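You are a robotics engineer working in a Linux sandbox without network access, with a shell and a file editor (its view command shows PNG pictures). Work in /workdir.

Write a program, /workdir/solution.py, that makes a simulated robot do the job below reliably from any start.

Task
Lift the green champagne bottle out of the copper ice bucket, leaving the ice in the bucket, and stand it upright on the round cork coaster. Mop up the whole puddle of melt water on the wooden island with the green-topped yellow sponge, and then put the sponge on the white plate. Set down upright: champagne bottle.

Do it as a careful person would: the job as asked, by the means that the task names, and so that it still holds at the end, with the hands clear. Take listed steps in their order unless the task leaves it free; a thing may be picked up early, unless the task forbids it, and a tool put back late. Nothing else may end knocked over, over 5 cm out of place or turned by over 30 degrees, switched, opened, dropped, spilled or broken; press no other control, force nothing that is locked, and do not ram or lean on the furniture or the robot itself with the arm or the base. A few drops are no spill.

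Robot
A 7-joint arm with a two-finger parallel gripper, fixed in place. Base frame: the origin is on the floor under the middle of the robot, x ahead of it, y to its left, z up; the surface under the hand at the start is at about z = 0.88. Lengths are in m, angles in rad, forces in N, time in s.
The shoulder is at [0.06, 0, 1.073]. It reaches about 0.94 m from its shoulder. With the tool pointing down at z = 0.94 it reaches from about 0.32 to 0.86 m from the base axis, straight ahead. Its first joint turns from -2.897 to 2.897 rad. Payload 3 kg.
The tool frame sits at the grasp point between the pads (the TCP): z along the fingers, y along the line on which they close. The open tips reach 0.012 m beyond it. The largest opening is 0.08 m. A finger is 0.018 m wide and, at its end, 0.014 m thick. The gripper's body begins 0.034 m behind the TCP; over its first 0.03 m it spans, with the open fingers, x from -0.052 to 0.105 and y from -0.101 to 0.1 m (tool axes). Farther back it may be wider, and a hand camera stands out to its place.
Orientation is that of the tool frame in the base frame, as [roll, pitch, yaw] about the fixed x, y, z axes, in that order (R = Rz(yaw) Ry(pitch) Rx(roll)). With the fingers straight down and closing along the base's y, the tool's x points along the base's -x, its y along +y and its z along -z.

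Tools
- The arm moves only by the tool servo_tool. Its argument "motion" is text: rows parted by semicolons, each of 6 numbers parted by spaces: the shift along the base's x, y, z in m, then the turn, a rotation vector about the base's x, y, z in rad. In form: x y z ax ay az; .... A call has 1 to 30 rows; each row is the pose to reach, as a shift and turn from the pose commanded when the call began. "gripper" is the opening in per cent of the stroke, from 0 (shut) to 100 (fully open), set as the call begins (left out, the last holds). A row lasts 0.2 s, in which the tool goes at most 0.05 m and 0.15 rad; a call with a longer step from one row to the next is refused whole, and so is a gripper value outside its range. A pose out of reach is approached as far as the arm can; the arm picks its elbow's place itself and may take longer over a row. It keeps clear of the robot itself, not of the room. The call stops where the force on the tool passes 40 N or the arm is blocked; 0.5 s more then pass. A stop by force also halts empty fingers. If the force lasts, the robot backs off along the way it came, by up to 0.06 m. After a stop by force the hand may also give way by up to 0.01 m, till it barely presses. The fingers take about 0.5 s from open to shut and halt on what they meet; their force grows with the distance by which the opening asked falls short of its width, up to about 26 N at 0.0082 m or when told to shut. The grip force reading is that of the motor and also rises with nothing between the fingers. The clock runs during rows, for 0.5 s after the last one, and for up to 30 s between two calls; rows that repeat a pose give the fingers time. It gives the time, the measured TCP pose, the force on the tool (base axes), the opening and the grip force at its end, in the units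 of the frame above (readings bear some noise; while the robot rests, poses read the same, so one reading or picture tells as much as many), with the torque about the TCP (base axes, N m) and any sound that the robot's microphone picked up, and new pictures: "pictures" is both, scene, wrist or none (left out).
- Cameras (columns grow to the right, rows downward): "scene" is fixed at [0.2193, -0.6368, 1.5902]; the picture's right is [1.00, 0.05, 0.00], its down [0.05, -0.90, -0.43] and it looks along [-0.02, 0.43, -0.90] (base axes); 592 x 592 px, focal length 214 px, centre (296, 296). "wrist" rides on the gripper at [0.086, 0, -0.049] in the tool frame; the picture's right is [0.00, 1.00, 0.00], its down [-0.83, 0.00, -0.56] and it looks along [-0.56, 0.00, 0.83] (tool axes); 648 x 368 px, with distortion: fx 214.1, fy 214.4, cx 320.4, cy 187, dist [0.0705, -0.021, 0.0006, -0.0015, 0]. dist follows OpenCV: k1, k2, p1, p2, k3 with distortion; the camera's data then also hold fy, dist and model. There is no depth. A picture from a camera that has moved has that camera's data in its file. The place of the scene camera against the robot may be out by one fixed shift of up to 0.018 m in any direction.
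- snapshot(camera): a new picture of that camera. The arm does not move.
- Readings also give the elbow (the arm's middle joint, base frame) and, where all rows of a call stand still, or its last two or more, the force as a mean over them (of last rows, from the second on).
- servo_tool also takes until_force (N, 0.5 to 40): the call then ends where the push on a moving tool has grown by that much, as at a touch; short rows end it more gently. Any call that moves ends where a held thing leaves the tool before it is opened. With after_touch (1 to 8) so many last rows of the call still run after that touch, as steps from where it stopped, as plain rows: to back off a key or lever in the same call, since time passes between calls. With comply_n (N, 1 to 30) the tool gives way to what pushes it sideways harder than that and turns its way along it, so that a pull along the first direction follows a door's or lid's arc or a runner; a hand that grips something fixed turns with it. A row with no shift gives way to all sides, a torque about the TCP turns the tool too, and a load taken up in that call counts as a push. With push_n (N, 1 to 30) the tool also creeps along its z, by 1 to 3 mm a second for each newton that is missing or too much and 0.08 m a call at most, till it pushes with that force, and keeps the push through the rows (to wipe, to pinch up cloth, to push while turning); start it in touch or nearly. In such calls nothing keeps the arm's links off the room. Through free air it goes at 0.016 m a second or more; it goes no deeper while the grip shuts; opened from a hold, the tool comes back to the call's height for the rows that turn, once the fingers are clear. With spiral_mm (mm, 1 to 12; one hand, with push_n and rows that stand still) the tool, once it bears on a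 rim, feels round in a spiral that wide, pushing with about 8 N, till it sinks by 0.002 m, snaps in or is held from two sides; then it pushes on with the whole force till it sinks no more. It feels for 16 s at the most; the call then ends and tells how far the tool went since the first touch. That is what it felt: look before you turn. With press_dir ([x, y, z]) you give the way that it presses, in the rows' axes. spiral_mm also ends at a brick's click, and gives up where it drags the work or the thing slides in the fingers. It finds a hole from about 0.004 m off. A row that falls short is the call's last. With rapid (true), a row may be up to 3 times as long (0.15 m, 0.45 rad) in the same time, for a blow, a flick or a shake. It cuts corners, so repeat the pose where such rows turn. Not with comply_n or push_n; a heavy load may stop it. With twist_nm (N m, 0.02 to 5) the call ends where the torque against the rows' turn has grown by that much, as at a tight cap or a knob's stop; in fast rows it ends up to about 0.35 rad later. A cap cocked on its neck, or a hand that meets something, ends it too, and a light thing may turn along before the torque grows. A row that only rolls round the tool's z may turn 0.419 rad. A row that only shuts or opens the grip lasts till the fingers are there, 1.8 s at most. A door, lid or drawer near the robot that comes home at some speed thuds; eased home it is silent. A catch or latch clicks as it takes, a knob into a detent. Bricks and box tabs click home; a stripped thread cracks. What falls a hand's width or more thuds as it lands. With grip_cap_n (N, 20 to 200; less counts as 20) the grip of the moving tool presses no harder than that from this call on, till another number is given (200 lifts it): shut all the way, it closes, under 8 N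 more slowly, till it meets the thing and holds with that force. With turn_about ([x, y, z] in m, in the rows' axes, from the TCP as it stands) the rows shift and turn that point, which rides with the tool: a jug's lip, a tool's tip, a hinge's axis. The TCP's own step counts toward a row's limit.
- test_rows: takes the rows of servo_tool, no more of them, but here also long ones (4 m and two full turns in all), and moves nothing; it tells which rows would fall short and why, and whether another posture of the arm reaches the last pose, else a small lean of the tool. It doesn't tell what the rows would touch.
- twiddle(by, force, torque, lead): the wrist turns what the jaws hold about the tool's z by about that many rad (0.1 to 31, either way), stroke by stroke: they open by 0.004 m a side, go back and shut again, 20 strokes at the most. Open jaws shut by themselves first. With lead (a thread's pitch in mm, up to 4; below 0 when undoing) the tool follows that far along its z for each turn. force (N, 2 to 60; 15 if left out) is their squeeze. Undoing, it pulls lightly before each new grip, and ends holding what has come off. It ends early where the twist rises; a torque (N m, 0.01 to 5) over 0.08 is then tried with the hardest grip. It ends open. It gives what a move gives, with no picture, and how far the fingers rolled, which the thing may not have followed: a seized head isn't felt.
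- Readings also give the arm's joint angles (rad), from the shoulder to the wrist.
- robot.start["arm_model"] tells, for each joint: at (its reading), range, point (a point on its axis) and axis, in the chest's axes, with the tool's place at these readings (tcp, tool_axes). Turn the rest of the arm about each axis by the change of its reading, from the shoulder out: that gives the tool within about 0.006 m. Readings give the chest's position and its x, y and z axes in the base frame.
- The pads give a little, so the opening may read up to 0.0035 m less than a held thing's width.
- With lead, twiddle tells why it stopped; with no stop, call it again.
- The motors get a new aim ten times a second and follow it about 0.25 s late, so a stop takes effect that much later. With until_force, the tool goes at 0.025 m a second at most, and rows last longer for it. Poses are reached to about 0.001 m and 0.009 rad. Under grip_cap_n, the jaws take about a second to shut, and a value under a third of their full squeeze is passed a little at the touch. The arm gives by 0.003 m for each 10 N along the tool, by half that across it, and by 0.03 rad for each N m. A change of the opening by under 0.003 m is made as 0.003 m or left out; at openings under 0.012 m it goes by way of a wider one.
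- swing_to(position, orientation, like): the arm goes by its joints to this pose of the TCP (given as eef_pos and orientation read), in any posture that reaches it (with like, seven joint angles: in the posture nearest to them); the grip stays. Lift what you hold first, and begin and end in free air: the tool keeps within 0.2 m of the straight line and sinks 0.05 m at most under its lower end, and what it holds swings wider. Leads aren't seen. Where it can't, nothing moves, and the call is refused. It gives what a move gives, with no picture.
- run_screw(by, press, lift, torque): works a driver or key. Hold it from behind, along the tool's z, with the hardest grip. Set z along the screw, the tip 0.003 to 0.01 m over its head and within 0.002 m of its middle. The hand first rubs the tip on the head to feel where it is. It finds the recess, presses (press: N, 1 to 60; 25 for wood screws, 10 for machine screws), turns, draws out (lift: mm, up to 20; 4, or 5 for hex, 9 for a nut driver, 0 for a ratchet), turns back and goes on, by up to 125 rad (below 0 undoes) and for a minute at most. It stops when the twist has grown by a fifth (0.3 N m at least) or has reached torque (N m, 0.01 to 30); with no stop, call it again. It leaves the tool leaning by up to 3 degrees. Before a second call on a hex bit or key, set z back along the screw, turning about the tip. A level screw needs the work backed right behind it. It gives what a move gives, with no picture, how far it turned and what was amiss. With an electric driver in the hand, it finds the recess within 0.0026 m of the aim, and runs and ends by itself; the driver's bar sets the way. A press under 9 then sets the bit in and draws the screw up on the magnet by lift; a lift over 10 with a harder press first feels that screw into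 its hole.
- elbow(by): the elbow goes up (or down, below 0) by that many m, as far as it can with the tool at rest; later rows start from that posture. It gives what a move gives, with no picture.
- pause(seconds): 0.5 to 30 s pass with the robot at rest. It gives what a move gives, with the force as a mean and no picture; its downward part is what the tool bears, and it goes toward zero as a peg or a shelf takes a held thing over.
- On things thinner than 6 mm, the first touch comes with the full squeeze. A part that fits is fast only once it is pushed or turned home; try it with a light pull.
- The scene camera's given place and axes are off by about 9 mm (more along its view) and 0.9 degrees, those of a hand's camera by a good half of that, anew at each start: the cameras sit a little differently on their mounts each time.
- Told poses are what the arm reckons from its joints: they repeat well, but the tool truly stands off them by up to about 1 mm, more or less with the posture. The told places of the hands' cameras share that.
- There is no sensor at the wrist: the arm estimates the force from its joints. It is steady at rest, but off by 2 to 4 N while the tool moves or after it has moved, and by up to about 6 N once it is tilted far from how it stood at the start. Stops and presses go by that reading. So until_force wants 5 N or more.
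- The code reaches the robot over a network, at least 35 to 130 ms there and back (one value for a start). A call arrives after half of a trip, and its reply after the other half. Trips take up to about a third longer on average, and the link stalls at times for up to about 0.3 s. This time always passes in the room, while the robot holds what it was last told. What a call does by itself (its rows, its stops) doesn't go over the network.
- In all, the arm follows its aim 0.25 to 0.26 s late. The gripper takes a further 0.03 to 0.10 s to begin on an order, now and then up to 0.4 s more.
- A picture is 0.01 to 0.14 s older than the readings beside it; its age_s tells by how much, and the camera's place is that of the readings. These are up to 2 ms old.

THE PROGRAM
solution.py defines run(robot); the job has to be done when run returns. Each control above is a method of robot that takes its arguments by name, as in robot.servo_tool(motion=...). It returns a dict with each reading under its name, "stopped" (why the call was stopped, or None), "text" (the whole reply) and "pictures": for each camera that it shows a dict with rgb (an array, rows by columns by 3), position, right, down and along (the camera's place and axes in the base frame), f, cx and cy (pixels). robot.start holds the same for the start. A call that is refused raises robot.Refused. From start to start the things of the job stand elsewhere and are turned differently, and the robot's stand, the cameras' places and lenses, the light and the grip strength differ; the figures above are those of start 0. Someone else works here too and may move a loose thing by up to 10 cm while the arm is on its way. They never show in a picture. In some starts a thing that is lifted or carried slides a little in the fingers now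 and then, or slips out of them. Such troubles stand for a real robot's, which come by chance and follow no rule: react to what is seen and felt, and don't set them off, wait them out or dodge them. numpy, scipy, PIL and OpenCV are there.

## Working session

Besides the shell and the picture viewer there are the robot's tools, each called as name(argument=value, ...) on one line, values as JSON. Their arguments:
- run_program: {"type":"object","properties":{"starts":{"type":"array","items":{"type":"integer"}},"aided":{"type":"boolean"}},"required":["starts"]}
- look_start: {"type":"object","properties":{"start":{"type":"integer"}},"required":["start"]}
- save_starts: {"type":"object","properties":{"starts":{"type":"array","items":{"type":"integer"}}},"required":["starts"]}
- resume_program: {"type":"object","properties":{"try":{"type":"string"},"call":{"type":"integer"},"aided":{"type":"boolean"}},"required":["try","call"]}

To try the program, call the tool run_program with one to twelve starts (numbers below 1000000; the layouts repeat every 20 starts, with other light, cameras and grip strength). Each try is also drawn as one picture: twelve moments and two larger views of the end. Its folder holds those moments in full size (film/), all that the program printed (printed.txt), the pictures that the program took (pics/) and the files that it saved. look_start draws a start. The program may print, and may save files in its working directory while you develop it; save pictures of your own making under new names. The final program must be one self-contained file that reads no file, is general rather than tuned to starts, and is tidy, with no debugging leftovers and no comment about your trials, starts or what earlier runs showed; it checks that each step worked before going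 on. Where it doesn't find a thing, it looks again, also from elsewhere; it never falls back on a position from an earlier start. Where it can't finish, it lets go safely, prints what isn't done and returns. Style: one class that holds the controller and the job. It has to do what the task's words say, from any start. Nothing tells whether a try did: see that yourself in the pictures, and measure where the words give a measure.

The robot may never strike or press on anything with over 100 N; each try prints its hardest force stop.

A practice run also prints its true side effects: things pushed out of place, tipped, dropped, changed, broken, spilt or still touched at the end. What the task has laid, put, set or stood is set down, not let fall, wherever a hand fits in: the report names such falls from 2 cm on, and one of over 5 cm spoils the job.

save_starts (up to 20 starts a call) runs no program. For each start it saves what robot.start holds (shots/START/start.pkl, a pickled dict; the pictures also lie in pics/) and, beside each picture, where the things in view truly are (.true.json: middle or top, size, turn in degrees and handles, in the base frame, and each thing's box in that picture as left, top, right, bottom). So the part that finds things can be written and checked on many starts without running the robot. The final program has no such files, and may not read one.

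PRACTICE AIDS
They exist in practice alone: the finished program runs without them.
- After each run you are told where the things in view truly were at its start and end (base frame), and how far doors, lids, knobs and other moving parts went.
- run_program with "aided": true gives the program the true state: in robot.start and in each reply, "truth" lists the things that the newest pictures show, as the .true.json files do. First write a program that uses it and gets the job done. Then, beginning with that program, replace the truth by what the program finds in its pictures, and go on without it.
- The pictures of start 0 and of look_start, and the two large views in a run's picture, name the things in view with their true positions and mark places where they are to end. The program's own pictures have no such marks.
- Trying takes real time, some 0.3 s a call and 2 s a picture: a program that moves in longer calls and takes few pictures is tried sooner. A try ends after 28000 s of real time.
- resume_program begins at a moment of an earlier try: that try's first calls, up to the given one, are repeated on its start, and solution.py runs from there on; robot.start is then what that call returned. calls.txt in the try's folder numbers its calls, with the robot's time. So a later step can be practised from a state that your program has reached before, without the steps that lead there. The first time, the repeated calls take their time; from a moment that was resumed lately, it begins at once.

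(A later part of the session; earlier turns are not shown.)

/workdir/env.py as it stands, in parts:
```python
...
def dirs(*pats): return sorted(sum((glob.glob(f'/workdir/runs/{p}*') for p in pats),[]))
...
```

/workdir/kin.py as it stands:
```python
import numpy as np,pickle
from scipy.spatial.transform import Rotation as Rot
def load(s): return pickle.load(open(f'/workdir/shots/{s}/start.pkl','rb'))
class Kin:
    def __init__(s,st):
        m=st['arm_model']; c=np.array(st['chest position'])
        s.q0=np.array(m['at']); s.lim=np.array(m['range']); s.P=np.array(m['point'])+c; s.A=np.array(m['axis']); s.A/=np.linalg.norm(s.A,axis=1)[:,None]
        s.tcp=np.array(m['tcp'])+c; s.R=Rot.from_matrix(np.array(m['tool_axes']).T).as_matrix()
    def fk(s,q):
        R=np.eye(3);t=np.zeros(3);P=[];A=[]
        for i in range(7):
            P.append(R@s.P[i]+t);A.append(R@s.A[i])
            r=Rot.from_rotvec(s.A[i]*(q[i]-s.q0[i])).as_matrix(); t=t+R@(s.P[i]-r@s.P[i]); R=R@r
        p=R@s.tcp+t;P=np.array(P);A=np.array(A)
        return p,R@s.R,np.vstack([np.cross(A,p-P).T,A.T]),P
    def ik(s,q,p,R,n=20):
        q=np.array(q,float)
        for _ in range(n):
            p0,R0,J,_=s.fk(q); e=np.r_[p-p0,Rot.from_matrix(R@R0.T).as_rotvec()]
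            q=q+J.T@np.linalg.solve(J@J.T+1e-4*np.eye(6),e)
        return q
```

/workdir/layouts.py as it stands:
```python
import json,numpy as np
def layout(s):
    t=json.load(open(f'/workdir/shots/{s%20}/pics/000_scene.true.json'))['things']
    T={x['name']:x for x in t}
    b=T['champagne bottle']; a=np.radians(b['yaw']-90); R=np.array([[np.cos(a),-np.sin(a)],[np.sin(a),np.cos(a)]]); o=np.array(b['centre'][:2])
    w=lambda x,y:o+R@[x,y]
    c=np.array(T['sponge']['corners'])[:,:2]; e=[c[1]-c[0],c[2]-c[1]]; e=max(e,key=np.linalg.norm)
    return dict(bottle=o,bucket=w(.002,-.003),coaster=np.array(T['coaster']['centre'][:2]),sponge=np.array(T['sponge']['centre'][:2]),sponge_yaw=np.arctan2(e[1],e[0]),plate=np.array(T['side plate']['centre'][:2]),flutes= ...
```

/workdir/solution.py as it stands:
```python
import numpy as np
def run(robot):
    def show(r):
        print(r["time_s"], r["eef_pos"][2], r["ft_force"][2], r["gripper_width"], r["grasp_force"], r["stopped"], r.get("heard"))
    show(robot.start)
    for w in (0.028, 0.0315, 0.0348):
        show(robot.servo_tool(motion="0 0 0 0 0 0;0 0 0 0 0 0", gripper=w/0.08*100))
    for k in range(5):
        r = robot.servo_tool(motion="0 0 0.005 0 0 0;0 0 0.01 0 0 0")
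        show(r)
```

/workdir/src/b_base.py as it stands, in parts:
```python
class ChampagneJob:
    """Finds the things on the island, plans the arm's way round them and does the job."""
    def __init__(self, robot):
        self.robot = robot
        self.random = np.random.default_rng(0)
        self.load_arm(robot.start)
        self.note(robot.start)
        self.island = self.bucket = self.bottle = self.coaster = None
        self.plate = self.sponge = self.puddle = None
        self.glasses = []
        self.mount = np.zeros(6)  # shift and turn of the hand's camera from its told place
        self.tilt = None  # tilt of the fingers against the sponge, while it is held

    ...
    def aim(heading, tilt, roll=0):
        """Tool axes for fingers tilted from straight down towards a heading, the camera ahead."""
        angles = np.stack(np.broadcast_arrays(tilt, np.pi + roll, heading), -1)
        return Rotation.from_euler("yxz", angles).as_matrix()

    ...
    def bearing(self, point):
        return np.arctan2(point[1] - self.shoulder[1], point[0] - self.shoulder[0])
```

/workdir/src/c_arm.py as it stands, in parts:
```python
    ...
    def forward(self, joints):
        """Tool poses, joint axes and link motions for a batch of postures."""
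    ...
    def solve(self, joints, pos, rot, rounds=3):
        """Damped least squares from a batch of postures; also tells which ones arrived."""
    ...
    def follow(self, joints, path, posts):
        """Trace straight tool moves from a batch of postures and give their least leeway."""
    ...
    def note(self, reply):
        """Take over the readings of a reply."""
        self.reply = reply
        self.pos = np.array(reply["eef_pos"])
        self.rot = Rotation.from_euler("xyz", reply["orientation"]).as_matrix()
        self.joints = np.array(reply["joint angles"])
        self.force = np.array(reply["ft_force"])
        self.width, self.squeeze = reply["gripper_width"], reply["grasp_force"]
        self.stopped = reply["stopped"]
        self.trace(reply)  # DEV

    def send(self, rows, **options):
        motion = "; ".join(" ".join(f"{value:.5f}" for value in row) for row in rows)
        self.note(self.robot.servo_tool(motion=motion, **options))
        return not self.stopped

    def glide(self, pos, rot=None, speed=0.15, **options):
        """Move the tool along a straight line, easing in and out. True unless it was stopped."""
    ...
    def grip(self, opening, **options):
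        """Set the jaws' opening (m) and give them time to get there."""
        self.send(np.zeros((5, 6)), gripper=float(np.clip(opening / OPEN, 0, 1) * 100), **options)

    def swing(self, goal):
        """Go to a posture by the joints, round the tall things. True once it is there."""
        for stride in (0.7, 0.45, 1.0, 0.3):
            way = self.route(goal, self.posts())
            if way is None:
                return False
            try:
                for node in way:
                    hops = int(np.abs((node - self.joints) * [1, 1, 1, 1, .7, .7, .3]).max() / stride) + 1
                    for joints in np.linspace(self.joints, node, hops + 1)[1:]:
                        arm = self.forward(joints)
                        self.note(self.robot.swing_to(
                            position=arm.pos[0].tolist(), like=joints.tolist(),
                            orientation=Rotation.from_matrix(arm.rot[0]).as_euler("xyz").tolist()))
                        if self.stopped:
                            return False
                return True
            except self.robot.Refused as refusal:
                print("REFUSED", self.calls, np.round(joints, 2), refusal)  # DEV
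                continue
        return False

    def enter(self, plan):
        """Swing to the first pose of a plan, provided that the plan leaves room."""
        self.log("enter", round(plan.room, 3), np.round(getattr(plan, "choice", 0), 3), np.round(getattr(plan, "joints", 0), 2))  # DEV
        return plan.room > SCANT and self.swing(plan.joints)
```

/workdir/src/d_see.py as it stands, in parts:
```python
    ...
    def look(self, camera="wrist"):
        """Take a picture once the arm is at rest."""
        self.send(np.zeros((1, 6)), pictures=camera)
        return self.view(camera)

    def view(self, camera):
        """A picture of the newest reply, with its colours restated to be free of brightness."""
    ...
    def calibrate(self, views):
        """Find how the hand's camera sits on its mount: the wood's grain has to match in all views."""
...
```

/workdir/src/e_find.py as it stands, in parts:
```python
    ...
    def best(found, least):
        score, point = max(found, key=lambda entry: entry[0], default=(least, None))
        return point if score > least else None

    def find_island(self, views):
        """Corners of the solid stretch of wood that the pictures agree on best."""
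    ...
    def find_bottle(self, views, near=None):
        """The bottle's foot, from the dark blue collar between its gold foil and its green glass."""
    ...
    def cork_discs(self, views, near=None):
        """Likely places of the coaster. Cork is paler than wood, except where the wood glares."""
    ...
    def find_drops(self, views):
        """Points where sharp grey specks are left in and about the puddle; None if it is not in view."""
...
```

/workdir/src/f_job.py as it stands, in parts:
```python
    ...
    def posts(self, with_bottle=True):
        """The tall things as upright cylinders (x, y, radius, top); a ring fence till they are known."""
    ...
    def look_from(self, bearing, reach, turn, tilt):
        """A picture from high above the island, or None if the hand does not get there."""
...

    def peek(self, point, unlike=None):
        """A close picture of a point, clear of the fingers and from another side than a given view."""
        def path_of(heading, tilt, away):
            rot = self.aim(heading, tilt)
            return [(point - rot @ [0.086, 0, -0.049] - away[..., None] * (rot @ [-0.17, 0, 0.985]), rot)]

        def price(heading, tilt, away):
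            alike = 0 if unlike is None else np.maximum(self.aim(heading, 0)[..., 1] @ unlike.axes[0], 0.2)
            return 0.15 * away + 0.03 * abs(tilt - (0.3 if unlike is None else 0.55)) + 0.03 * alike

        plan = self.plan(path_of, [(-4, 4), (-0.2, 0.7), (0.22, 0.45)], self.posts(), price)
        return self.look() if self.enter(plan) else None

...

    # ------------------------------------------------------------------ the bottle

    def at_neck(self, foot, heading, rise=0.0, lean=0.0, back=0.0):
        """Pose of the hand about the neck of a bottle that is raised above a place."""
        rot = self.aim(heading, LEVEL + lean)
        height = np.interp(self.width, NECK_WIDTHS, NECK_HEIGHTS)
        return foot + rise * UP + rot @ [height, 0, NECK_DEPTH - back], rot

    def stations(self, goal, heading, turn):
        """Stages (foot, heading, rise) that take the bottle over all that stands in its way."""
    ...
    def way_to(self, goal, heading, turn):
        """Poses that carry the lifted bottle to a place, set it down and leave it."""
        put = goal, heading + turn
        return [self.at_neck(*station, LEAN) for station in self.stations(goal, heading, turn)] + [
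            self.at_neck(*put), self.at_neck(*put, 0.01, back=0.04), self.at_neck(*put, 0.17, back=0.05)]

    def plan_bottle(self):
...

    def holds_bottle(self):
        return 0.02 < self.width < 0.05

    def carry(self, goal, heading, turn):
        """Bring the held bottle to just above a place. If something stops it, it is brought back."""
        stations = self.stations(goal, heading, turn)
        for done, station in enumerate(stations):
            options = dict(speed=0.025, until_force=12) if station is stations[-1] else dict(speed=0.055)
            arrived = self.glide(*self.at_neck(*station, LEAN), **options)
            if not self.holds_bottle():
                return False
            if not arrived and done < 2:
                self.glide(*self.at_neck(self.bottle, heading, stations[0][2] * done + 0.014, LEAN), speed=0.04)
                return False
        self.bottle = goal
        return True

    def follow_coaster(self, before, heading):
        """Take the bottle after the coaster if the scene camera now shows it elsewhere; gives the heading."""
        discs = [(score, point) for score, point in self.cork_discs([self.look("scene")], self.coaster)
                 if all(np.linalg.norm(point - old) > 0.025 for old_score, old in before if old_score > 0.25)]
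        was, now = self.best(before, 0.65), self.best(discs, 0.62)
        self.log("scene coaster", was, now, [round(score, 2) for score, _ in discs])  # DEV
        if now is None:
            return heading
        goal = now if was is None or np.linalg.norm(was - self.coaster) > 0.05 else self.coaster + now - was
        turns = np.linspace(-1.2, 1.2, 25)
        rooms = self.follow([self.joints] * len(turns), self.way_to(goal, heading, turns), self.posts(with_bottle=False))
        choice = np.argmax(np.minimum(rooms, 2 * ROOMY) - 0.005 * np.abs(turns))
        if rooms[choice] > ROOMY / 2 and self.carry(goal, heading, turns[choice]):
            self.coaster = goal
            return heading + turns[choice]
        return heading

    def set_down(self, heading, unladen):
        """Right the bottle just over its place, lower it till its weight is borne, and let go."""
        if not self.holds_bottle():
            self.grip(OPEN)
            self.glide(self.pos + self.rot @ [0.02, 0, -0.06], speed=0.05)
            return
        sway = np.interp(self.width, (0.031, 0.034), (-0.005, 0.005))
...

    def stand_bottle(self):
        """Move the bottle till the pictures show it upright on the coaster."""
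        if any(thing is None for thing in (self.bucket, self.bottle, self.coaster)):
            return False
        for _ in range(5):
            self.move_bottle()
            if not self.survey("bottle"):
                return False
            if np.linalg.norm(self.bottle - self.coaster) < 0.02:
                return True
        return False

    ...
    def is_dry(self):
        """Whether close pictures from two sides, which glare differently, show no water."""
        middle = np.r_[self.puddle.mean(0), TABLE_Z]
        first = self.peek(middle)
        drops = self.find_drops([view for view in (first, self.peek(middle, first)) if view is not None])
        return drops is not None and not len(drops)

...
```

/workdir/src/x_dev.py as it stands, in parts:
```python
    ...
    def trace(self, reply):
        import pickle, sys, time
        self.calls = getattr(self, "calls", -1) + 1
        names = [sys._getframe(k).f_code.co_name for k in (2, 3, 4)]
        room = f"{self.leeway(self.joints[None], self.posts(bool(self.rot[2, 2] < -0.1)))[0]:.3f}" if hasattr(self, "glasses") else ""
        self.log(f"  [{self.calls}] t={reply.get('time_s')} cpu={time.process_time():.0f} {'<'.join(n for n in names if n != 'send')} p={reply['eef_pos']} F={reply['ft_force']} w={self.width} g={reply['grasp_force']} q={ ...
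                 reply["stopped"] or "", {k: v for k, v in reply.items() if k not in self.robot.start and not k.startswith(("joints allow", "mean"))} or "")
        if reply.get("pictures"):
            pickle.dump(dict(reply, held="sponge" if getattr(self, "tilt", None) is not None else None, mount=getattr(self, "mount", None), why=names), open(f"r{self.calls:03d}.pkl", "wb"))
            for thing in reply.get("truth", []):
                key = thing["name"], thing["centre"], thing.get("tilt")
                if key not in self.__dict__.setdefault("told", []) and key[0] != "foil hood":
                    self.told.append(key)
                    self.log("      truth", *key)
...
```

```bash
cd /workdir && python - <<'EOF'
p='src/f_job.py'; s=open(p).read()
def rep(a,b):
    global s
    assert s.count(a)==1,a
    s=s.replace(a,b)
def between(a,b,new):
    global s
    i=s.index(a); k=s.index(b,i); s=s[:i]+new+s[k:]
between("    def peek(","    # ------------------------------------------------------------------ the bottle",'''    def peek(self, point, slant=0.3, unlike=None):
        """A close picture of a point, clear of the fingers and from another side than a given view."""
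        def path_of(heading, tilt, away):
            rot = self.aim(heading, tilt)
            return [(point - rot @ [0.086, 0, -0.049] - away[..., None] * (rot @ [-0.17, 0, 0.985]), rot)]

        def price(heading, tilt, away):
            alike = 0 if unlike is None else np.maximum(self.aim(heading, 0)[..., 1] @ unlike.axes[0], 0.2)
            return 0.15 * away + 0.03 * abs(tilt - slant) + 0.03 * alike

        plan = self.plan(path_of, [(-4, 4), (slant - 0.5, max(slant, 0.7)), (0.22, 0.45)], self.posts(), price)
        return self.look() if self.enter(plan) else None

    def peek_twice(self, point, slant, other_slant):
        """Close pictures of a point from two sides, as far as the hand gets there."""
        first = self.peek(point, slant)
        return [view for view in (first, self.peek(point, other_slant, first)) if view is not None]

    def read(self, views, names):
        """Note where some things are in a set of views, and name those that were found."""
        found = set()
        for name in names:
            place = getattr(self, "find_" + name)(views)
            self.log("found", name, None if place is None else (place.mean(0).round(3), len(place)) if name == "puddle" else np.round(place, 3).tolist())  # DEV
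            if place is not None:
                setattr(self, name, place)
                found.add(name)
        return found

    def survey(self, *needed):
        """Look over the island, again from elsewhere while a needed thing is missing. True if none is."""
        missing = set(needed)
        for aside, further in ((0, 0), (0.2, 0.08), (-0.2, -0.05)):
            ahead = self.bearing(self.pos if self.island is None else self.island.mean(0)) + aside
            views = [self.look_from(ahead + side, reach + further, turn, tilt) for side, reach, turn, tilt in STANDS]
            views = [view for view in views if view is not None]
            if views and self.island is None:
                self.island = self.find_island(views)
            if len(views) < 3 or self.island is None:
                continue
            if not self.mount.any():
                self.calibrate(views)
            missing -= self.read(views, LOOSE_THINGS + ("puddle" in missing) * ("puddle",))
            if "bottle" in missing and self.bucket is not None:
                views = self.peek_twice(self.bucket + 0.27 * UP, 0.95, 0.95)
                missing -= self.read(views, ["bottle"] * bool(views))
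            if not missing:
                return True
        print("Not found:", ", ".join(sorted(missing)))
        return False

''')
between("    def holds_bottle(","    def stand_bottle(",'''    def holds_bottle(self):
        """Whether the jaws are about the neck and the arm bears the bottle's weight."""
        return 0.02 < self.width < 0.05 and self.force[2] < self.unladen - 8

    def carry(self, goal, turn):
        """Bring the held bottle to just above a place. If it is stopped on the way across, it goes back."""
        def reach(station, speed=0.055, **options):
            return self.glide(*self.at_neck(*station, LEAN), speed, **options) and self.holds_bottle()

        up, across, down, close = self.stations(goal, self.heading(), turn)
        if not reach(up):
            return False
        if not reach(across):
            reach(up)
            return False
        self.bottle = goal
        return reach(down) and reach(close, 0.025, until_force=12)

    def follow_coaster(self, before):
        """Take the bottle after the coaster if the scene camera now shows a disc where it showed none."""
        known = [self.coaster] + [point for score, point in before if score > 0.25]
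        discs = [(score, point) for score, point in self.cork_discs([self.look("scene")], self.coaster)
                 if np.linalg.norm(known - point, axis=1).min() > 0.03]
        was, now = self.best(before, 0.65), self.best(discs, 0.62)
        self.log("scene coaster", was, now, [round(float(score), 2) for score, _ in discs])  # DEV
        if now is None:
            return
        goal = now if was is None or np.linalg.norm(was - self.coaster) > 0.05 else self.coaster + now - was
        turns = np.linspace(-1.2, 1.2, 25)
        rooms = self.follow([self.joints] * len(turns), self.way_to(goal, self.heading(), turns),
                            self.posts(with_bottle=False))
        choice = np.argmax(np.minimum(rooms, 2 * ROOMY) - 0.005 * np.abs(turns))
        if rooms[choice] > ROOMY / 2:
            self.coaster = goal
            self.carry(goal, turns[choice])

    def set_down(self):
        """Right the held bottle just over its place and lower it till its weight is borne."""
        place = self.bottle, self.heading()
        if self.holds_bottle() and self.pos[2] > self.at_neck(*place, 0.02)[0][2]:
            self.glide(*self.at_neck(*place, 0.014, LEAN), speed=0.025, until_force=10)
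        if self.holds_bottle():
            sway = np.interp(self.width, (0.031, 0.034), (-0.005, 0.005))
            self.glide(*self.at_neck(*place, 0.003, back=sway), speed=0.02)
            for _ in range(20):
                if self.force[2] > self.unladen - 4:
                    break
                self.send([[0, 0, -0.0015, 0, 0, 0]])

    def leave_bottle(self):
        self.grip(OPEN)
        self.glide(self.pos + self.rot @ [0.005, 0, -0.035], speed=0.05)
        self.glide(np.r_[self.pos[:2] - 0.015 * self.rot[:2, 2], self.bottle[2] + BOTTLE_HEIGHT + 0.07])

    def move_bottle(self):
        """One go at taking the bottle by its neck to the coaster; it is put back if the grip is poor."""
        plan = self.plan_bottle()
        if not self.enter(plan):
            return
        discs = self.cork_discs([self.look("scene")], self.coaster)
        seen = self.find_bottle([self.look()], self.bottle)
        self.log("bottle seen", seen)  # DEV
        if seen is None or np.linalg.norm(seen - self.bottle) > 0.015:
            return
        self.bottle, (heading, turn) = (self.bottle + seen) / 2, plan.choice
        self.glide(*self.at_neck(self.bottle, heading, back=-0.005), speed=0.04)
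        self.unladen = self.force[2]
        self.grip(0)
        lifted = self.width > 0.0305 and self.glide(*self.at_neck(self.bottle, heading, 0.028, LEAN), speed=0.015)
        if lifted and self.holds_bottle() and self.width > 0.0305 and self.carry(self.coaster, turn):
            self.follow_coaster(discs)
        self.set_down()
        self.leave_bottle()

''')
between("        middle = np.r_[self.puddle.mean(0), TABLE_Z]","        return drops is not None",'''        drops = self.find_drops(self.peek_twice(np.r_[self.puddle.mean(0), TABLE_Z], 0.3, 0.55))
''')
open(p,'w').write(s)
p='src/b_base.py'; s=open(p).read()
rep("        self.tilt = None  # tilt","        self.unladen = 0.0  # reading of the upward force just before the bottle is gripped\n        self.tilt = None  # tilt")
rep("""        return np.arctan2(point[1] - self.shoulder[1], point[0] - self.shoulder[0])
""","""        return np.arctan2(point[1] - self.shoulder[1], point[0] - self.shoulder[0])

    def heading(self):
        return np.arctan2(self.rot[1, 2], self.rot[0, 2])
""")
open(p,'w').write(s)
p='src/c_arm.py'; s=open(p).read()
rep("""        self.stopped = reply["stopped"]
""","""        self.stopped = reply["stopped"]
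        if reply.get("heard"):
            print("Heard:", reply["heard"])
""")
open(p,'w').write(s)
EOF
./build.sh; cat build.sh; grep -n -B6 -A3 "REFUSED" runs/023_start201/printed.txt | cut -c1-250; grep -h REFUSED runs/*/printed.txt | cut -c1-120
```

```text
#!/bin/bash
cd /workdir
if [ "$1" = final ]; then cat src/{a_head,b_base,c_arm,d_see,e_find,f_job,z_tail}.py | grep -v '# DEV' > solution.py
else cat src/{a_head,b_base,c_arm,x_dev,d_see,e_find,f_job,z_tail}.py > solution.py; fi
python -c "import solution"
1:REFUSED 230 [ 0.86  0.92 -0.06  1.14 -0.28  0.5  -2.55] it found no way there; nothing moved
2-All done.
REFUSED [ 0.56264412  0.67368784  0.97590616  1.69308943  1.54031169  0.10641318
REFUSED [ 0.56264412  0.67368784  0.97590616  1.69308943  1.54031169  0.10641318
REFUSED [ 0.56264412  0.67368784  0.97590616  1.69308943  1.54031169  0.10641318
REFUSED [0.78777555 0.49997967 0.64373958 1.76928442 1.46986368 0.42426699
REFUSED 12 [-0.06  0.57 -0.42  0.98 -1.22  2.49 -1.3 ] it found no way there; nothing moved
REFUSED 12 [-0.17  0.54 -0.44  0.9  -0.93  2.37 -0.75] it found no way there; nothing moved
REFUSED 230 [ 0.86  0.92 -0.06  1.14 -0.28  0.5  -2.55] it found no way there; nothing moved
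```

```bash
cd /workdir && cat > mock.py <<'EOF'
from env import *
import traceback,io,contextlib,collections
from multiprocessing import Pool
cv2.setNumThreads(1)
D=dirs('023')
class Fake:
    class Refused(Exception): pass
    def __init__(s,d,rng,p):
        s.R=[pickle.load(open(f,'rb')) for f in sorted(glob.glob(d+'/r*.pkl'))[:30]]; s.start=s.R[0]; s.rng=rng; s.p=p
        s.k=ChampagneJob(s); s.q=s.k.joints.copy(); s.w=.08; s.n=0; s.since=0
    def reply(s,pic=None):
        s.n+=1; s.since+=1; a=s.k.forward(s.q); pics={}
        if pic: c=[r['pictures'][pic] for r in s.R if pic in r['pictures']]; pics[pic]=c[s.rng.integers(len(c))]
        laden=s.w<.037 and 1<s.since<9 and s.rng.random()>s.p/3
        return {'eef_pos':a.pos[0].tolist(),'orientation':Rotation.from_matrix(a.rot[0]).as_euler('xyz').tolist(),'joint angles':s.q.tolist(),'ft_force':[0,0,-16*laden],'gripper_width':s.w,'grasp_force':7*(s.w<.06),'stopped':'x' if s.rng.random()<s.p/10 else None,'pictures':pics}
    def servo_tool(s,motion,gripper=None,pictures=None,**k):
        rows=np.array([[float(x) for x in r.split()] for r in motion.split(';')]); assert len(rows)<=30 and np.isfinite(rows).all()
        st=np.diff(np.vstack([np.zeros(6),rows]),axis=0); assert np.linalg.norm(st[:,:3],axis=1).max()<=.05 and np.linalg.norm(st[:,3:],axis=1).max()<=.15,st
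        a=s.k.forward(s.q)
        for r in rows: s.q=s.k.solve([s.q],a.pos+r[:3],Rotation.from_rotvec(r[3:]).as_matrix()@a.rot)[0][0]
        if gripper is not None: s.w=max(gripper*.0008,.035); s.since=0
        return s.reply(pictures)
    def swing_to(s,position,orientation,like):
        if s.rng.random()<s.p/10: raise s.Refused('no')
        s.q=np.array(like); return s.reply()
def f(seed):
    rng=np.random.default_rng(seed); d=D[seed%len(D)]; L=layout(int(d.split('start')[-1])); p=rng.choice([.1,.25,.5]); rb=Fake(d,rng,p); j=ChampagneJob(rb); real=seed%8==7
    if not real:
        t=SimpleNamespace(); known(t,L)
        def mk(n):
            def g(views,near=None):
                assert len(views)
                if rng.random()<p*(2 if n==lost else .5): return None
                if n=='bottle' and rng.random()<.6 and rb.n>30: return t.coaster
                return getattr(t,n)
            return g
        t.puddle=L['puddle']+rng.uniform(-.035,.035,(500,2)); lost=rng.choice(LOOSE_THINGS+('puddle',))
        for n in LOOSE_THINGS+('puddle',): setattr(j,'find_'+n,mk(n))
        j.calibrate=lambda v:None
        j.sponge_share=lambda v,tilt,below=0:float(rng.random()>p/2)+0*tilt
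        j.find_drops=lambda v:[None,[],[1],[1]][rng.integers(4)]
        j.cork_discs=lambda v,near=None:[(rng.random(),t.coaster+np.r_[rng.normal(0,.05,2),0]) for _ in range(3)]
    o=io.StringIO(); t0=time.time()
    try:
        with contextlib.redirect_stdout(o): j.run()
        return f'{seed} {real} {p} n{rb.n} {time.time()-t0:.0f}s held={j.tilt} w={rb.w} '+o.getvalue().splitlines()[-1][:70]
    except Exception: return f'{seed} '+traceback.format_exc()[-900:]
for r in Pool(2).imap_unordered(f,range(int(sys.argv[1]),int(sys.argv[2]))): print(r,flush=True)
EOF
OMP_NUM_THREADS=1 OPENBLAS_NUM_THREADS=1 timeout 560 python mock.py 0 24
```

```text
0 Traceback (most recent call last):
  File "<string>", line 351, in swing
  File "/workdir/mock.py", line 24, in swing_to
    if s.rng.random()<s.p/10: raise s.Refused('no')
                              ^^^^^^^^^^^^^^^^^^^^^
Fake.Refused: no

During handling of the above exception, another exception occurred:

Traceback (most recent call last):
  File "/workdir/mock.py", line 45, in f
    with contextlib.redirect_stdout(o): j.run()
                                        ~~~~~^^
  File "<string>", line 1041, in run
  File "<string>", line 735, in survey
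  File "<string>", line 699, in look_from
  File "<string>", line 365, in enter
  File "<string>", line 358, in swing
AttributeError: 'ChampagneJob' object has no attribute 'calls'. Did you mean: 'balls'?

1 Traceback (most recent call last):
  File "<string>", line 351, in swing
  File "/workdir/mock.py", line 24, in swing_to
    if s.rng.random()<s.p/10: raise s.Refused('no')
                              ^^^^^^^^^^^^^^^^^^^^^
Fake.Refused: no

During handling of the above exception, another exception occurred:

Traceback (most recent call last):
  File "/workdir/mock.py", line 45, in f
    with contextlib.redirect_stdout(o): j.run()
                                        ~~~~~^^
  File "<string>", line 1041, in run
  File "<string>", line 735, in survey
  File "<string>", line 699, in look_from
  File "<string>", line 365, in enter
  File "<string>", line 358, in swing
AttributeError: 'ChampagneJob' object has no attribute 'calls'. Did you mean: 'balls'?

3 Traceback (most recent call last):
  File "<string>", line 351, in swing
  File "/workdir/mock.py", line 24, in swing_to
    if s.rng.random()<s.p/10: raise s.Refused('no')
                              ^^^^^^^^^^^^^^^^^^^^^
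Fake.Refused: no

During handling of the above exception, another exception occurred:

Traceback (most recent call last):
  File "/workdir/mock.py", line 45, in f
    with contextlib.redirect_stdout(o): j.run()
                                        ~~~~~^^
  File "<string>", line 1041, in run
  File "<string>", line 735, in survey
  File "<string>", line 699, in look_from
  File "<string>", line 365, in enter
  File "<string>", line 358, in swing
AttributeError: 'ChampagneJob' object has no attribute 'calls'. Did you mean: 'balls'?

2 Traceback (most recent call last):
  File "<string>", line 351, in swing
  File "/workdir/mock.py", line 24, in swing_to
    if s.rng.random()<s.p/10: raise s.Refused('no')
                              ^^^^^^^^^^^^^^^^^^^^^
Fake.Refused: no

During handling of the above exception, another exception occurred:

Traceback (most recent call last):
  File "/workdir/mock.py", line 45, in f
    with contextlib.redirect_stdout(o): j.run()
                                        ~~~~~^^
  File "<string>", line 1041, in run
  File "<string>", line 735, in survey
  File "<string>", line 699, in look_from
  File "<string>", line 365, in enter
  File "<string>", line 358, in swing
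AttributeError: 'ChampagneJob' object has no attribute 'calls'. Did you mean: 'balls'?

5 Traceback (most recent call last):
  File "<string>", line 351, in swing
  File "/workdir/mock.py", line 24, in swing_to
    if s.rng.random()<s.p/10: raise s.Refused('no')
                              ^^^^^^^^^^^^^^^^^^^^^
Fake.Refused: no

During handling of the above exception, another exception occurred:

Traceback (most recent call last):
  File "/workdir/mock.py", line 45, in f
    with contextlib.redirect_stdout(o): j.run()
                                        ~~~~~^^
  File "<string>", line 1041, in run
  File "<string>", line 735, in survey
  File "<string>", line 699, in look_from
  File "<string>", line 365, in enter
  File "<string>", line 358, in swing
AttributeError: 'ChampagneJob' object has no attribute 'calls'. Did you mean: 'balls'?

4 Traceback (most recent call last):
  File "<string>", line 351, in swing
  File "/workdir/mock.py", line 24, in swing_to
    if s.rng.random()<s.p/10: raise s.Refused('no')
                              ^^^^^^^^^^^^^^^^^^^^^
Fake.Refused: no

During handling of the above exception, another exception occurred:

Traceback (most recent call last):
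  File "/workdir/mock.py", line 45, in f
    with contextlib.redirect_stdout(o): j.run()
                                        ~~~~~^^
  File "<string>", line 1045, in run
  File "<string>", line 865, in stand_bottle
  File "<string>", line 735, in survey
  File "<string>", line 699, in look_from
  File "<string>", line 365, in enter
  File "<string>", line 358, in swing
AttributeError: 'ChampagneJob' object has no attribute 'calls'. Did you mean: 'balls'?

6 Traceback (most recent call last):
  File "<string>", line 351, in swing
  File "/workdir/mock.py", line 24, in swing_to
    if s.rng.random()<s.p/10: raise s.Refused('no')
                              ^^^^^^^^^^^^^^^^^^^^^
Fake.Refused: no

During handling of the above exception, another exception occurred:

Traceback (most recent call last):
  File "/workdir/mock.py", line 45, in f
    with contextlib.redirect_stdout(o): j.run()
                                        ~~~~~^^
  File "<string>", line 1041, in run
  File "<string>", line 735, in survey
  File "<string>", line 699, in look_from
  File "<string>", line 365, in enter
  File "<string>", line 358, in swing
AttributeError: 'ChampagneJob' object has no attribute 'calls'. Did you mean: 'balls'?

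8 Traceback (most recent call last):
  File "<string>", line 351, in swing
  File "/workdir/mock.py", line 24, in swing_to
    if s.rng.random()<s.p/10: raise s.Refused('no')
                              ^^^^^^^^^^^^^^^^^^^^^
Fake.Refused: no

During handling of the above exception, another exception occurred:

Traceback (most recent call last):
  File "/workdir/mock.py", line 45, in f
    with contextlib.redirect_stdout(o): j.run()
                                        ~~~~~^^
  File "<string>", line 1041, in run
  File "<string>", line 735, in survey
  File "<string>", line 699, in look_from
  File "<string>", line 365, in enter
  File "<string>", line 358, in swing
AttributeError: 'ChampagneJob' object has no attribute 'calls'. Did you mean: 'balls'?

7 Traceback (most recent call last):
  File "<string>", line 351, in swing
  File "/workdir/mock.py", line 24, in swing_to
    if s.rng.random()<s.p/10: raise s.Refused('no')
                              ^^^^^^^^^^^^^^^^^^^^^
Fake.Refused: no

During handling of the above exception, another exception occurred:

Traceback (most recent call last):
  File "/workdir/mock.py", line 45, in f
    with contextlib.redirect_stdout(o): j.run()
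                                        ~~~~~^^
  File "<string>", line 1041, in run
  File "<string>", line 735, in survey
  File "<string>", line 699, in look_from
  File "<string>", line 365, in enter
  File "<string>", line 358, in swing
AttributeError: 'ChampagneJob' object has no attribute 'calls'. Did you mean: 'balls'?

10 Traceback (most recent call last):
  File "<string>", line 351, in swing
  File "/workdir/mock.py", line 24, in swing_to
    if s.rng.random()<s.p/10: raise s.Refused('no')
                              ^^^^^^^^^^^^^^^^^^^^^
Fake.Refused: no

During handling of the above exception, another exception occurred:

Traceback (most recent call last):
  File "/workdir/mock.py", line 45, in f
    with contextlib.redirect_stdout(o): j.run()
                                        ~~~~~^^
  File "<string>", line 1041, in run
  File "<string>", line 735, in survey
  File "<string>", line 699, in look_from
  File "<string>", line 365, in enter
  File "<string>", line 358, in swing
AttributeError: 'ChampagneJob' object has no attribute 'calls'. Did you mean: 'balls'?

11 Traceback (most recent call last):
  File "<string>", line 351, in swing
  File "/workdir/mock.py", line 24, in swing_to
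    if s.rng.random()<s.p/10: raise s.Refused('no')
                              ^^^^^^^^^^^^^^^^^^^^^
Fake.Refused: no

During handling of the above exception, another exception occurred:

Traceback (most recent call last):
  File "/workdir/mock.py", line 45, in f
    with contextlib.redirect_stdout(o): j.run()
                                        ~~~~~^^
  File "<string>", line 1045, in run
  File "<string>", line 865, in stand_bottle
  File "<string>", line 735, in survey
  File "<string>", line 699, in look_from
  File "<string>", line 365, in enter
  File "<string>", line 358, in swing
AttributeError: 'ChampagneJob' object has no attribute 'calls'. Did you mean: 'balls'?

12 Traceback (most recent call last):
  File "<string>", line 351, in swing
  File "/workdir/mock.py", line 24, in swing_to
    if s.rng.random()<s.p/10: raise s.Refused('no')
                              ^^^^^^^^^^^^^^^^^^^^^
Fake.Refused: no

During handling of the above exception, another exception occurred:

Traceback (most recent call last):
  File "/workdir/mock.py", line 45, in f
    with contextlib.redirect_stdout(o): j.run()
                                        ~~~~~^^
  File "<string>", line 1041, in run
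  File "<string>", line 735, in survey
  File "<string>", line 699, in look_from
  File "<string>", line 365, in enter
  File "<string>", line 358, in swing
AttributeError: 'ChampagneJob' object has no attribute 'calls'. Did you mean: 'balls'?

13 Traceback (most recent call last):
  File "<string>", line 351, in swing
  File "/workdir/mock.py", line 24, in swing_to
    if s.rng.random()<s.p/10: raise s.Refused('no')
                              ^^^^^^^^^^^^^^^^^^^^^
Fake.Refused: no

During handling of the above exception, another exception occurred:

Traceback (most recent call last):
  File "/workdir/mock.py", line 45, in f
    with contextlib.redirect_stdout(o): j.run()
                                        ~~~~~^^
  File "<string>", line 1041, in run
  File "<string>", line 745, in survey
  File "<string>", line 717, in peek_twice
  File "<string>", line 712, in peek
  File "<string>", line 365, in enter
  File "<string>", line 358, in swing
AttributeError: 'ChampagneJob' object has no attribute 'calls'. Did you mean: 'balls'?

9 Traceback (most recent call last):
  File "<string>", line 351, in swing
  File "/workdir/mock.py", line 24, in swing_to
    if s.rng.random()<s.p/10: raise s.Refused('no')
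                              ^^^^^^^^^^^^^^^^^^^^^
Fake.Refused: no

During handling of the above exception, another exception occurred:

Traceback (most recent call last):
  File "/workdir/mock.py", line 45, in f
    with contextlib.redirect_stdout(o): j.run()
                                        ~~~~~^^
  File "<string>", line 1045, in run
  File "<string>", line 1023, in put_sponge_away
  File "<string>", line 1028, in sponge_on_plate
  File "<string>", line 712, in peek
  File "<string>", line 365, in enter
  File "<string>", line 358, in swing
AttributeError: 'ChampagneJob' object has no attribute 'calls'. Did you mean: 'balls'?

15 Traceback (most recent call last):
  File "<string>", line 351, in swing
  File "/workdir/mock.py", line 24, in swing_to
    if s.rng.random()<s.p/10: raise s.Refused('no')
                              ^^^^^^^^^^^^^^^^^^^^^
Fake.Refused: no

During handling of the above exception, another exception occurred:

Traceback (most recent call last):
  File "/workdir/mock.py", line 45, in f
    with contextlib.redirect_stdout(o): j.run()
                                        ~~~~~^^
  File "<string>", line 1041, in run
  File "<string>", line 735, in survey
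  File "<string>", line 699, in look_from
  File "<string>", line 365, in enter
  File "<string>", line 358, in swing
AttributeError: 'ChampagneJob' object has no attribute 'calls'. Did you mean: 'balls'?

16 Traceback (most recent call last):
  File "<string>", line 351, in swing
  File "/workdir/mock.py", line 24, in swing_to
    if s.rng.random()<s.p/10: raise s.Refused('no')
                              ^^^^^^^^^^^^^^^^^^^^^
Fake.Refused: no

During handling of the above exception, another exception occurred:

Traceback (most recent call last):
  File "/workdir/mock.py", line 45, in f
    with contextlib.redirect_stdout(o): j.run()
                                        ~~~~~^^
  File "<string>", line 1041, in run
  File "<string>", line 735, in survey
  File "<string>", line 699, in look_from
  File "<string>", line 365, in enter
  File "<string>", line 358, in swing
AttributeError: 'ChampagneJob' object has no attribute 'calls'. Did you mean: 'balls'?

17 Traceback (most recent call last):
  File "<string>", line 351, in swing
  File "/workdir/mock.py", line 24, in swing_to
    if s.rng.random()<s.p/10: raise s.Refused('no')
                              ^^^^^^^^^^^^^^^^^^^^^
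Fake.Refused: no

During handling of the above exception, another exception occurred:

Traceback (most recent call last):
  File "/workdir/mock.py", line 45, in f
    with contextlib.redirect_stdout(o): j.run()
                                        ~~~~~^^
  File "<string>", line 1045, in run
  File "<string>", line 983, in mop
  File "<string>", line 942, in take_sponge
  File "<string>", line 735, in survey
  File "<string>", line 699, in look_from
  File "<string>", line 365, in enter
  File "<string>", line 358, in swing
AttributeError: 'ChampagneJob' object has no attribute 'calls'. Did you mean: 'balls'?

18 Traceback (most recent call last):
  File "<string>", line 351, in swing
  File "/workdir/mock.py", line 24, in swing_to
    if s.rng.random()<s.p/10: raise s.Refused('no')
                              ^^^^^^^^^^^^^^^^^^^^^
Fake.Refused: no

During handling of the above exception, another exception occurred:

Traceback (most recent call last):
  File "/workdir/mock.py", line 45, in f
    with contextlib.redirect_stdout(o): j.run()
                                        ~~~~~^^
  File "<string>", line 1041, in run
  File "<string>", line 735, in survey
  File "<string>", line 699, in look_from
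  File "<string>", line 365, in enter
  File "<string>", line 358, in swing
AttributeError: 'ChampagneJob' object has no attribute 'calls'. Did you mean: 'balls'?

19 Traceback (most recent call last):
  File "<string>", line 351, in swing
  File "/workdir/mock.py", line 24, in swing_to
    if s.rng.random()<s.p/10: raise s.Refused('no')
                              ^^^^^^^^^^^^^^^^^^^^^
Fake.Refused: no

During handling of the above exception, another exception occurred:

Traceback (most recent call last):
  File "/workdir/mock.py", line 45, in f
    with contextlib.redirect_stdout(o): j.run()
                                        ~~~~~^^
  File "<string>", line 1041, in run
  File "<string>", line 735, in survey
  File "<string>", line 699, in look_from
  File "<string>", line 365, in enter
  File "<string>", line 358, in swing
AttributeError: 'ChampagneJob' object has no attribute 'calls'. Did you mean: 'balls'?

20 Traceback (most recent call last):
  File "<string>", line 351, in swing
  File "/workdir/mock.py", line 24, in swing_to
    if s.rng.random()<s.p/10: raise s.Refused('no')
                              ^^^^^^^^^^^^^^^^^^^^^
Fake.Refused: no

During handling of the above exception, another exception occurred:

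Traceback (most recent call last):
  File "/workdir/mock.py", line 45, in f
    with contextlib.redirect_stdout(o): j.run()
                                        ~~~~~^^
  File "<string>", line 1041, in run
  File "<string>", line 735, in survey
  File "<string>", line 699, in look_from
  File "<string>", line 365, in enter
  File "<string>", line 358, in swing
AttributeError: 'ChampagneJob' object has no attribute 'calls'. Did you mean: 'balls'?

14 False 0.1 n272 146s held=None w=0.08 Not done: mopping up the puddle; putting the sponge on the plate
22 Traceback (most recent call last):
  File "<string>", line 351, in swing
  File "/workdir/mock.py", line 24, in swing_to
    if s.rng.random()<s.p/10: raise s.Refused('no')
                              ^^^^^^^^^^^^^^^^^^^^^
Fake.Refused: no

During handling of the above exception, another exception occurred:

Traceback (most recent call last):
  File "/workdir/mock.py", line 45, in f
    with contextlib.redirect_stdout(o): j.run()
                                        ~~~~~^^
  File "<string>", line 1041, in run
  File "<string>", line 735, in survey
  File "<string>", line 699, in look_from
  File "<string>", line 365, in enter
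  File "<string>", line 358, in swing
AttributeError: 'ChampagneJob' object has no attribute 'calls'. Did you mean: 'balls'?

21 Traceback (most recent call last):
  File "<string>", line 351, in swing
  File "/workdir/mock.py", line 24, in swing_to
    if s.rng.random()<s.p/10: raise s.Refused('no')
                              ^^^^^^^^^^^^^^^^^^^^^
Fake.Refused: no

During handling of the above exception, another exception occurred:

Traceback (most recent call last):
  File "/workdir/mock.py", line 45, in f
    with contextlib.redirect_stdout(o): j.run()
                                        ~~~~~^^
  File "<string>", line 1045, in run
  File "<string>", line 1023, in put_sponge_away
  File "<string>", line 1028, in sponge_on_plate
  File "<string>", line 712, in peek
  File "<string>", line 365, in enter
  File "<string>", line 358, in swing
AttributeError: 'ChampagneJob' object has no attribute 'calls'. Did you mean: 'balls'?

23 Traceback (most recent call last):
  File "<string>", line 351, in swing
  File "/workdir/mock.py", line 24, in swing_to
    if s.rng.random()<s.p/10: raise s.Refused('no')
                              ^^^^^^^^^^^^^^^^^^^^^
Fake.Refused: no

During handling of the above exception, another exception occurred:

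Traceback (most recent call last):
  File "/workdir/mock.py", line 45, in f
    with contextlib.redirect_stdout(o): j.run()
                                        ~~~~~^^
  File "<string>", line 1045, in run
  File "<string>", line 983, in mop
  File "<string>", line 942, in take_sponge
  File "<string>", line 735, in survey
  File "<string>", line 699, in look_from
  File "<string>", line 365, in enter
  File "<string>", line 358, in swing
AttributeError: 'ChampagneJob' object has no attribute 'calls'. Did you mean: 'balls'?
```

```bash
cd /workdir && python - <<'EOF'
p='src/c_arm.py'; s=open(p).read()
s=s.replace('''            except self.robot.Refused as refusal:
                print("REFUSED", self.calls, np.round(joints, 2), refusal)  # DEV
''','''            except self.robot.Refused:
                self.log("REFUSED", np.round(joints, 2))  # DEV
''')
open(p,'w').write(s)
s=open('mock.py').read()
s=s.replace("traceback.format_exc()[-900:]","' '.join(f.name+':'+str(f.lineno) for f in traceback.extract_tb(sys.exc_info()[2])[-3:])+' '+repr(sys.exc_info()[1])[:120]")
open('mock.py','w').write(s)
EOF
./build.sh; (OMP_NUM_THREADS=1 OPENBLAS_NUM_THREADS=1 nohup nice python mock.py 0 32 > mock.out 2>&1 &)
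```

```text
(no output)
```

run_program(starts=[301])

```text
start 301: the program ran to its end; ended at 244 s after 105 calls; force stops 0; side effects: none; picture: runs/026_start301/film.png
truly, at the start (base frame, m): champagne bottle middle [0.467, 0.128, 1.12], turned 135.0 degrees; coaster middle [0.136, 0.36, 0.883], turned -137.0 degrees; sponge middle [0.371, 0.808, 0.896]; side plate middle [0.669, 0.643, 0.89], turned -36.0 degrees; foil hood middle [0.47, 0.132, 1.273], turned 135.0 degrees; right bucket ring handle middle [0.391, 0.218, 1.033], turned to 0.1 degrees (shut 0.0, open 150.0); copper ice bucket middle [0.47, 0.126, 0.993], turned 131.0 degrees; ice cube middle [0.416, 0.164, 0.948], turned -124.0 degrees; ice cube middle [0.448, 0.119, 0.948], turned -125.0 degrees; ice cube middle [0.458, 0.066, 0.948], turned -125.0 degrees; ice cube middle [0.425, 0.084, 0.936], turned 144.0 degrees; ice cube middle [0.476, 0.097, 0.948], turned -125.0 degrees; ice cube middle [0.453, 0.189, 0.944], turned -160.0 degrees; ice cube middle [0.516, 0.083, 0.948], turned 170.0 degrees; ice cube middle [0.468, 0.152, 0.905], turned 172.0 degrees
truly, at the end (base frame, m): champagne bottle middle [0.136, 0.359, 1.036], turned -159.0 degrees; coaster middle [0.137, 0.36, 0.883], turned -137.0 degrees; sponge middle [0.659, 0.627, 0.903]; side plate middle [0.669, 0.643, 0.89], turned -36.0 degrees; fringed hand towel middle [0.604, 0.331, 0.893], its own corners [[0.791, 0.288, 0.882], [0.788, 0.284, 0.886], [0.775, 0.283, 0.894], [0.777, 0.284, 0.898]], 15% lying open; right bucket ring handle middle [0.391, 0.218, 1.033], turned to 0.1 degrees (shut 0.0, open 150.0); foil cutter middle [0.221, 0.43, 0.886], turned -65.0 degrees; champagne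 flute middle [0.159, 0.621, 1.023], turned 135.0 degrees
truly, parts that move: right bucket ring handle turns from 0 (shut) to 150 (open) degrees: 0.1 at the start, 0.1 to 0.1 on the way, 0.1 at the end; left bucket ring handle turns from 0 (shut) to 150 (open) degrees: -0.1 at the start, -0.1 to -0.1 on the way, -0.1 at the end; foil cutter jaw turns from 0 (shut) to 22 (open) degrees: -0 at the start, -0 to -0 on the way, -0 at the end
All done.
```

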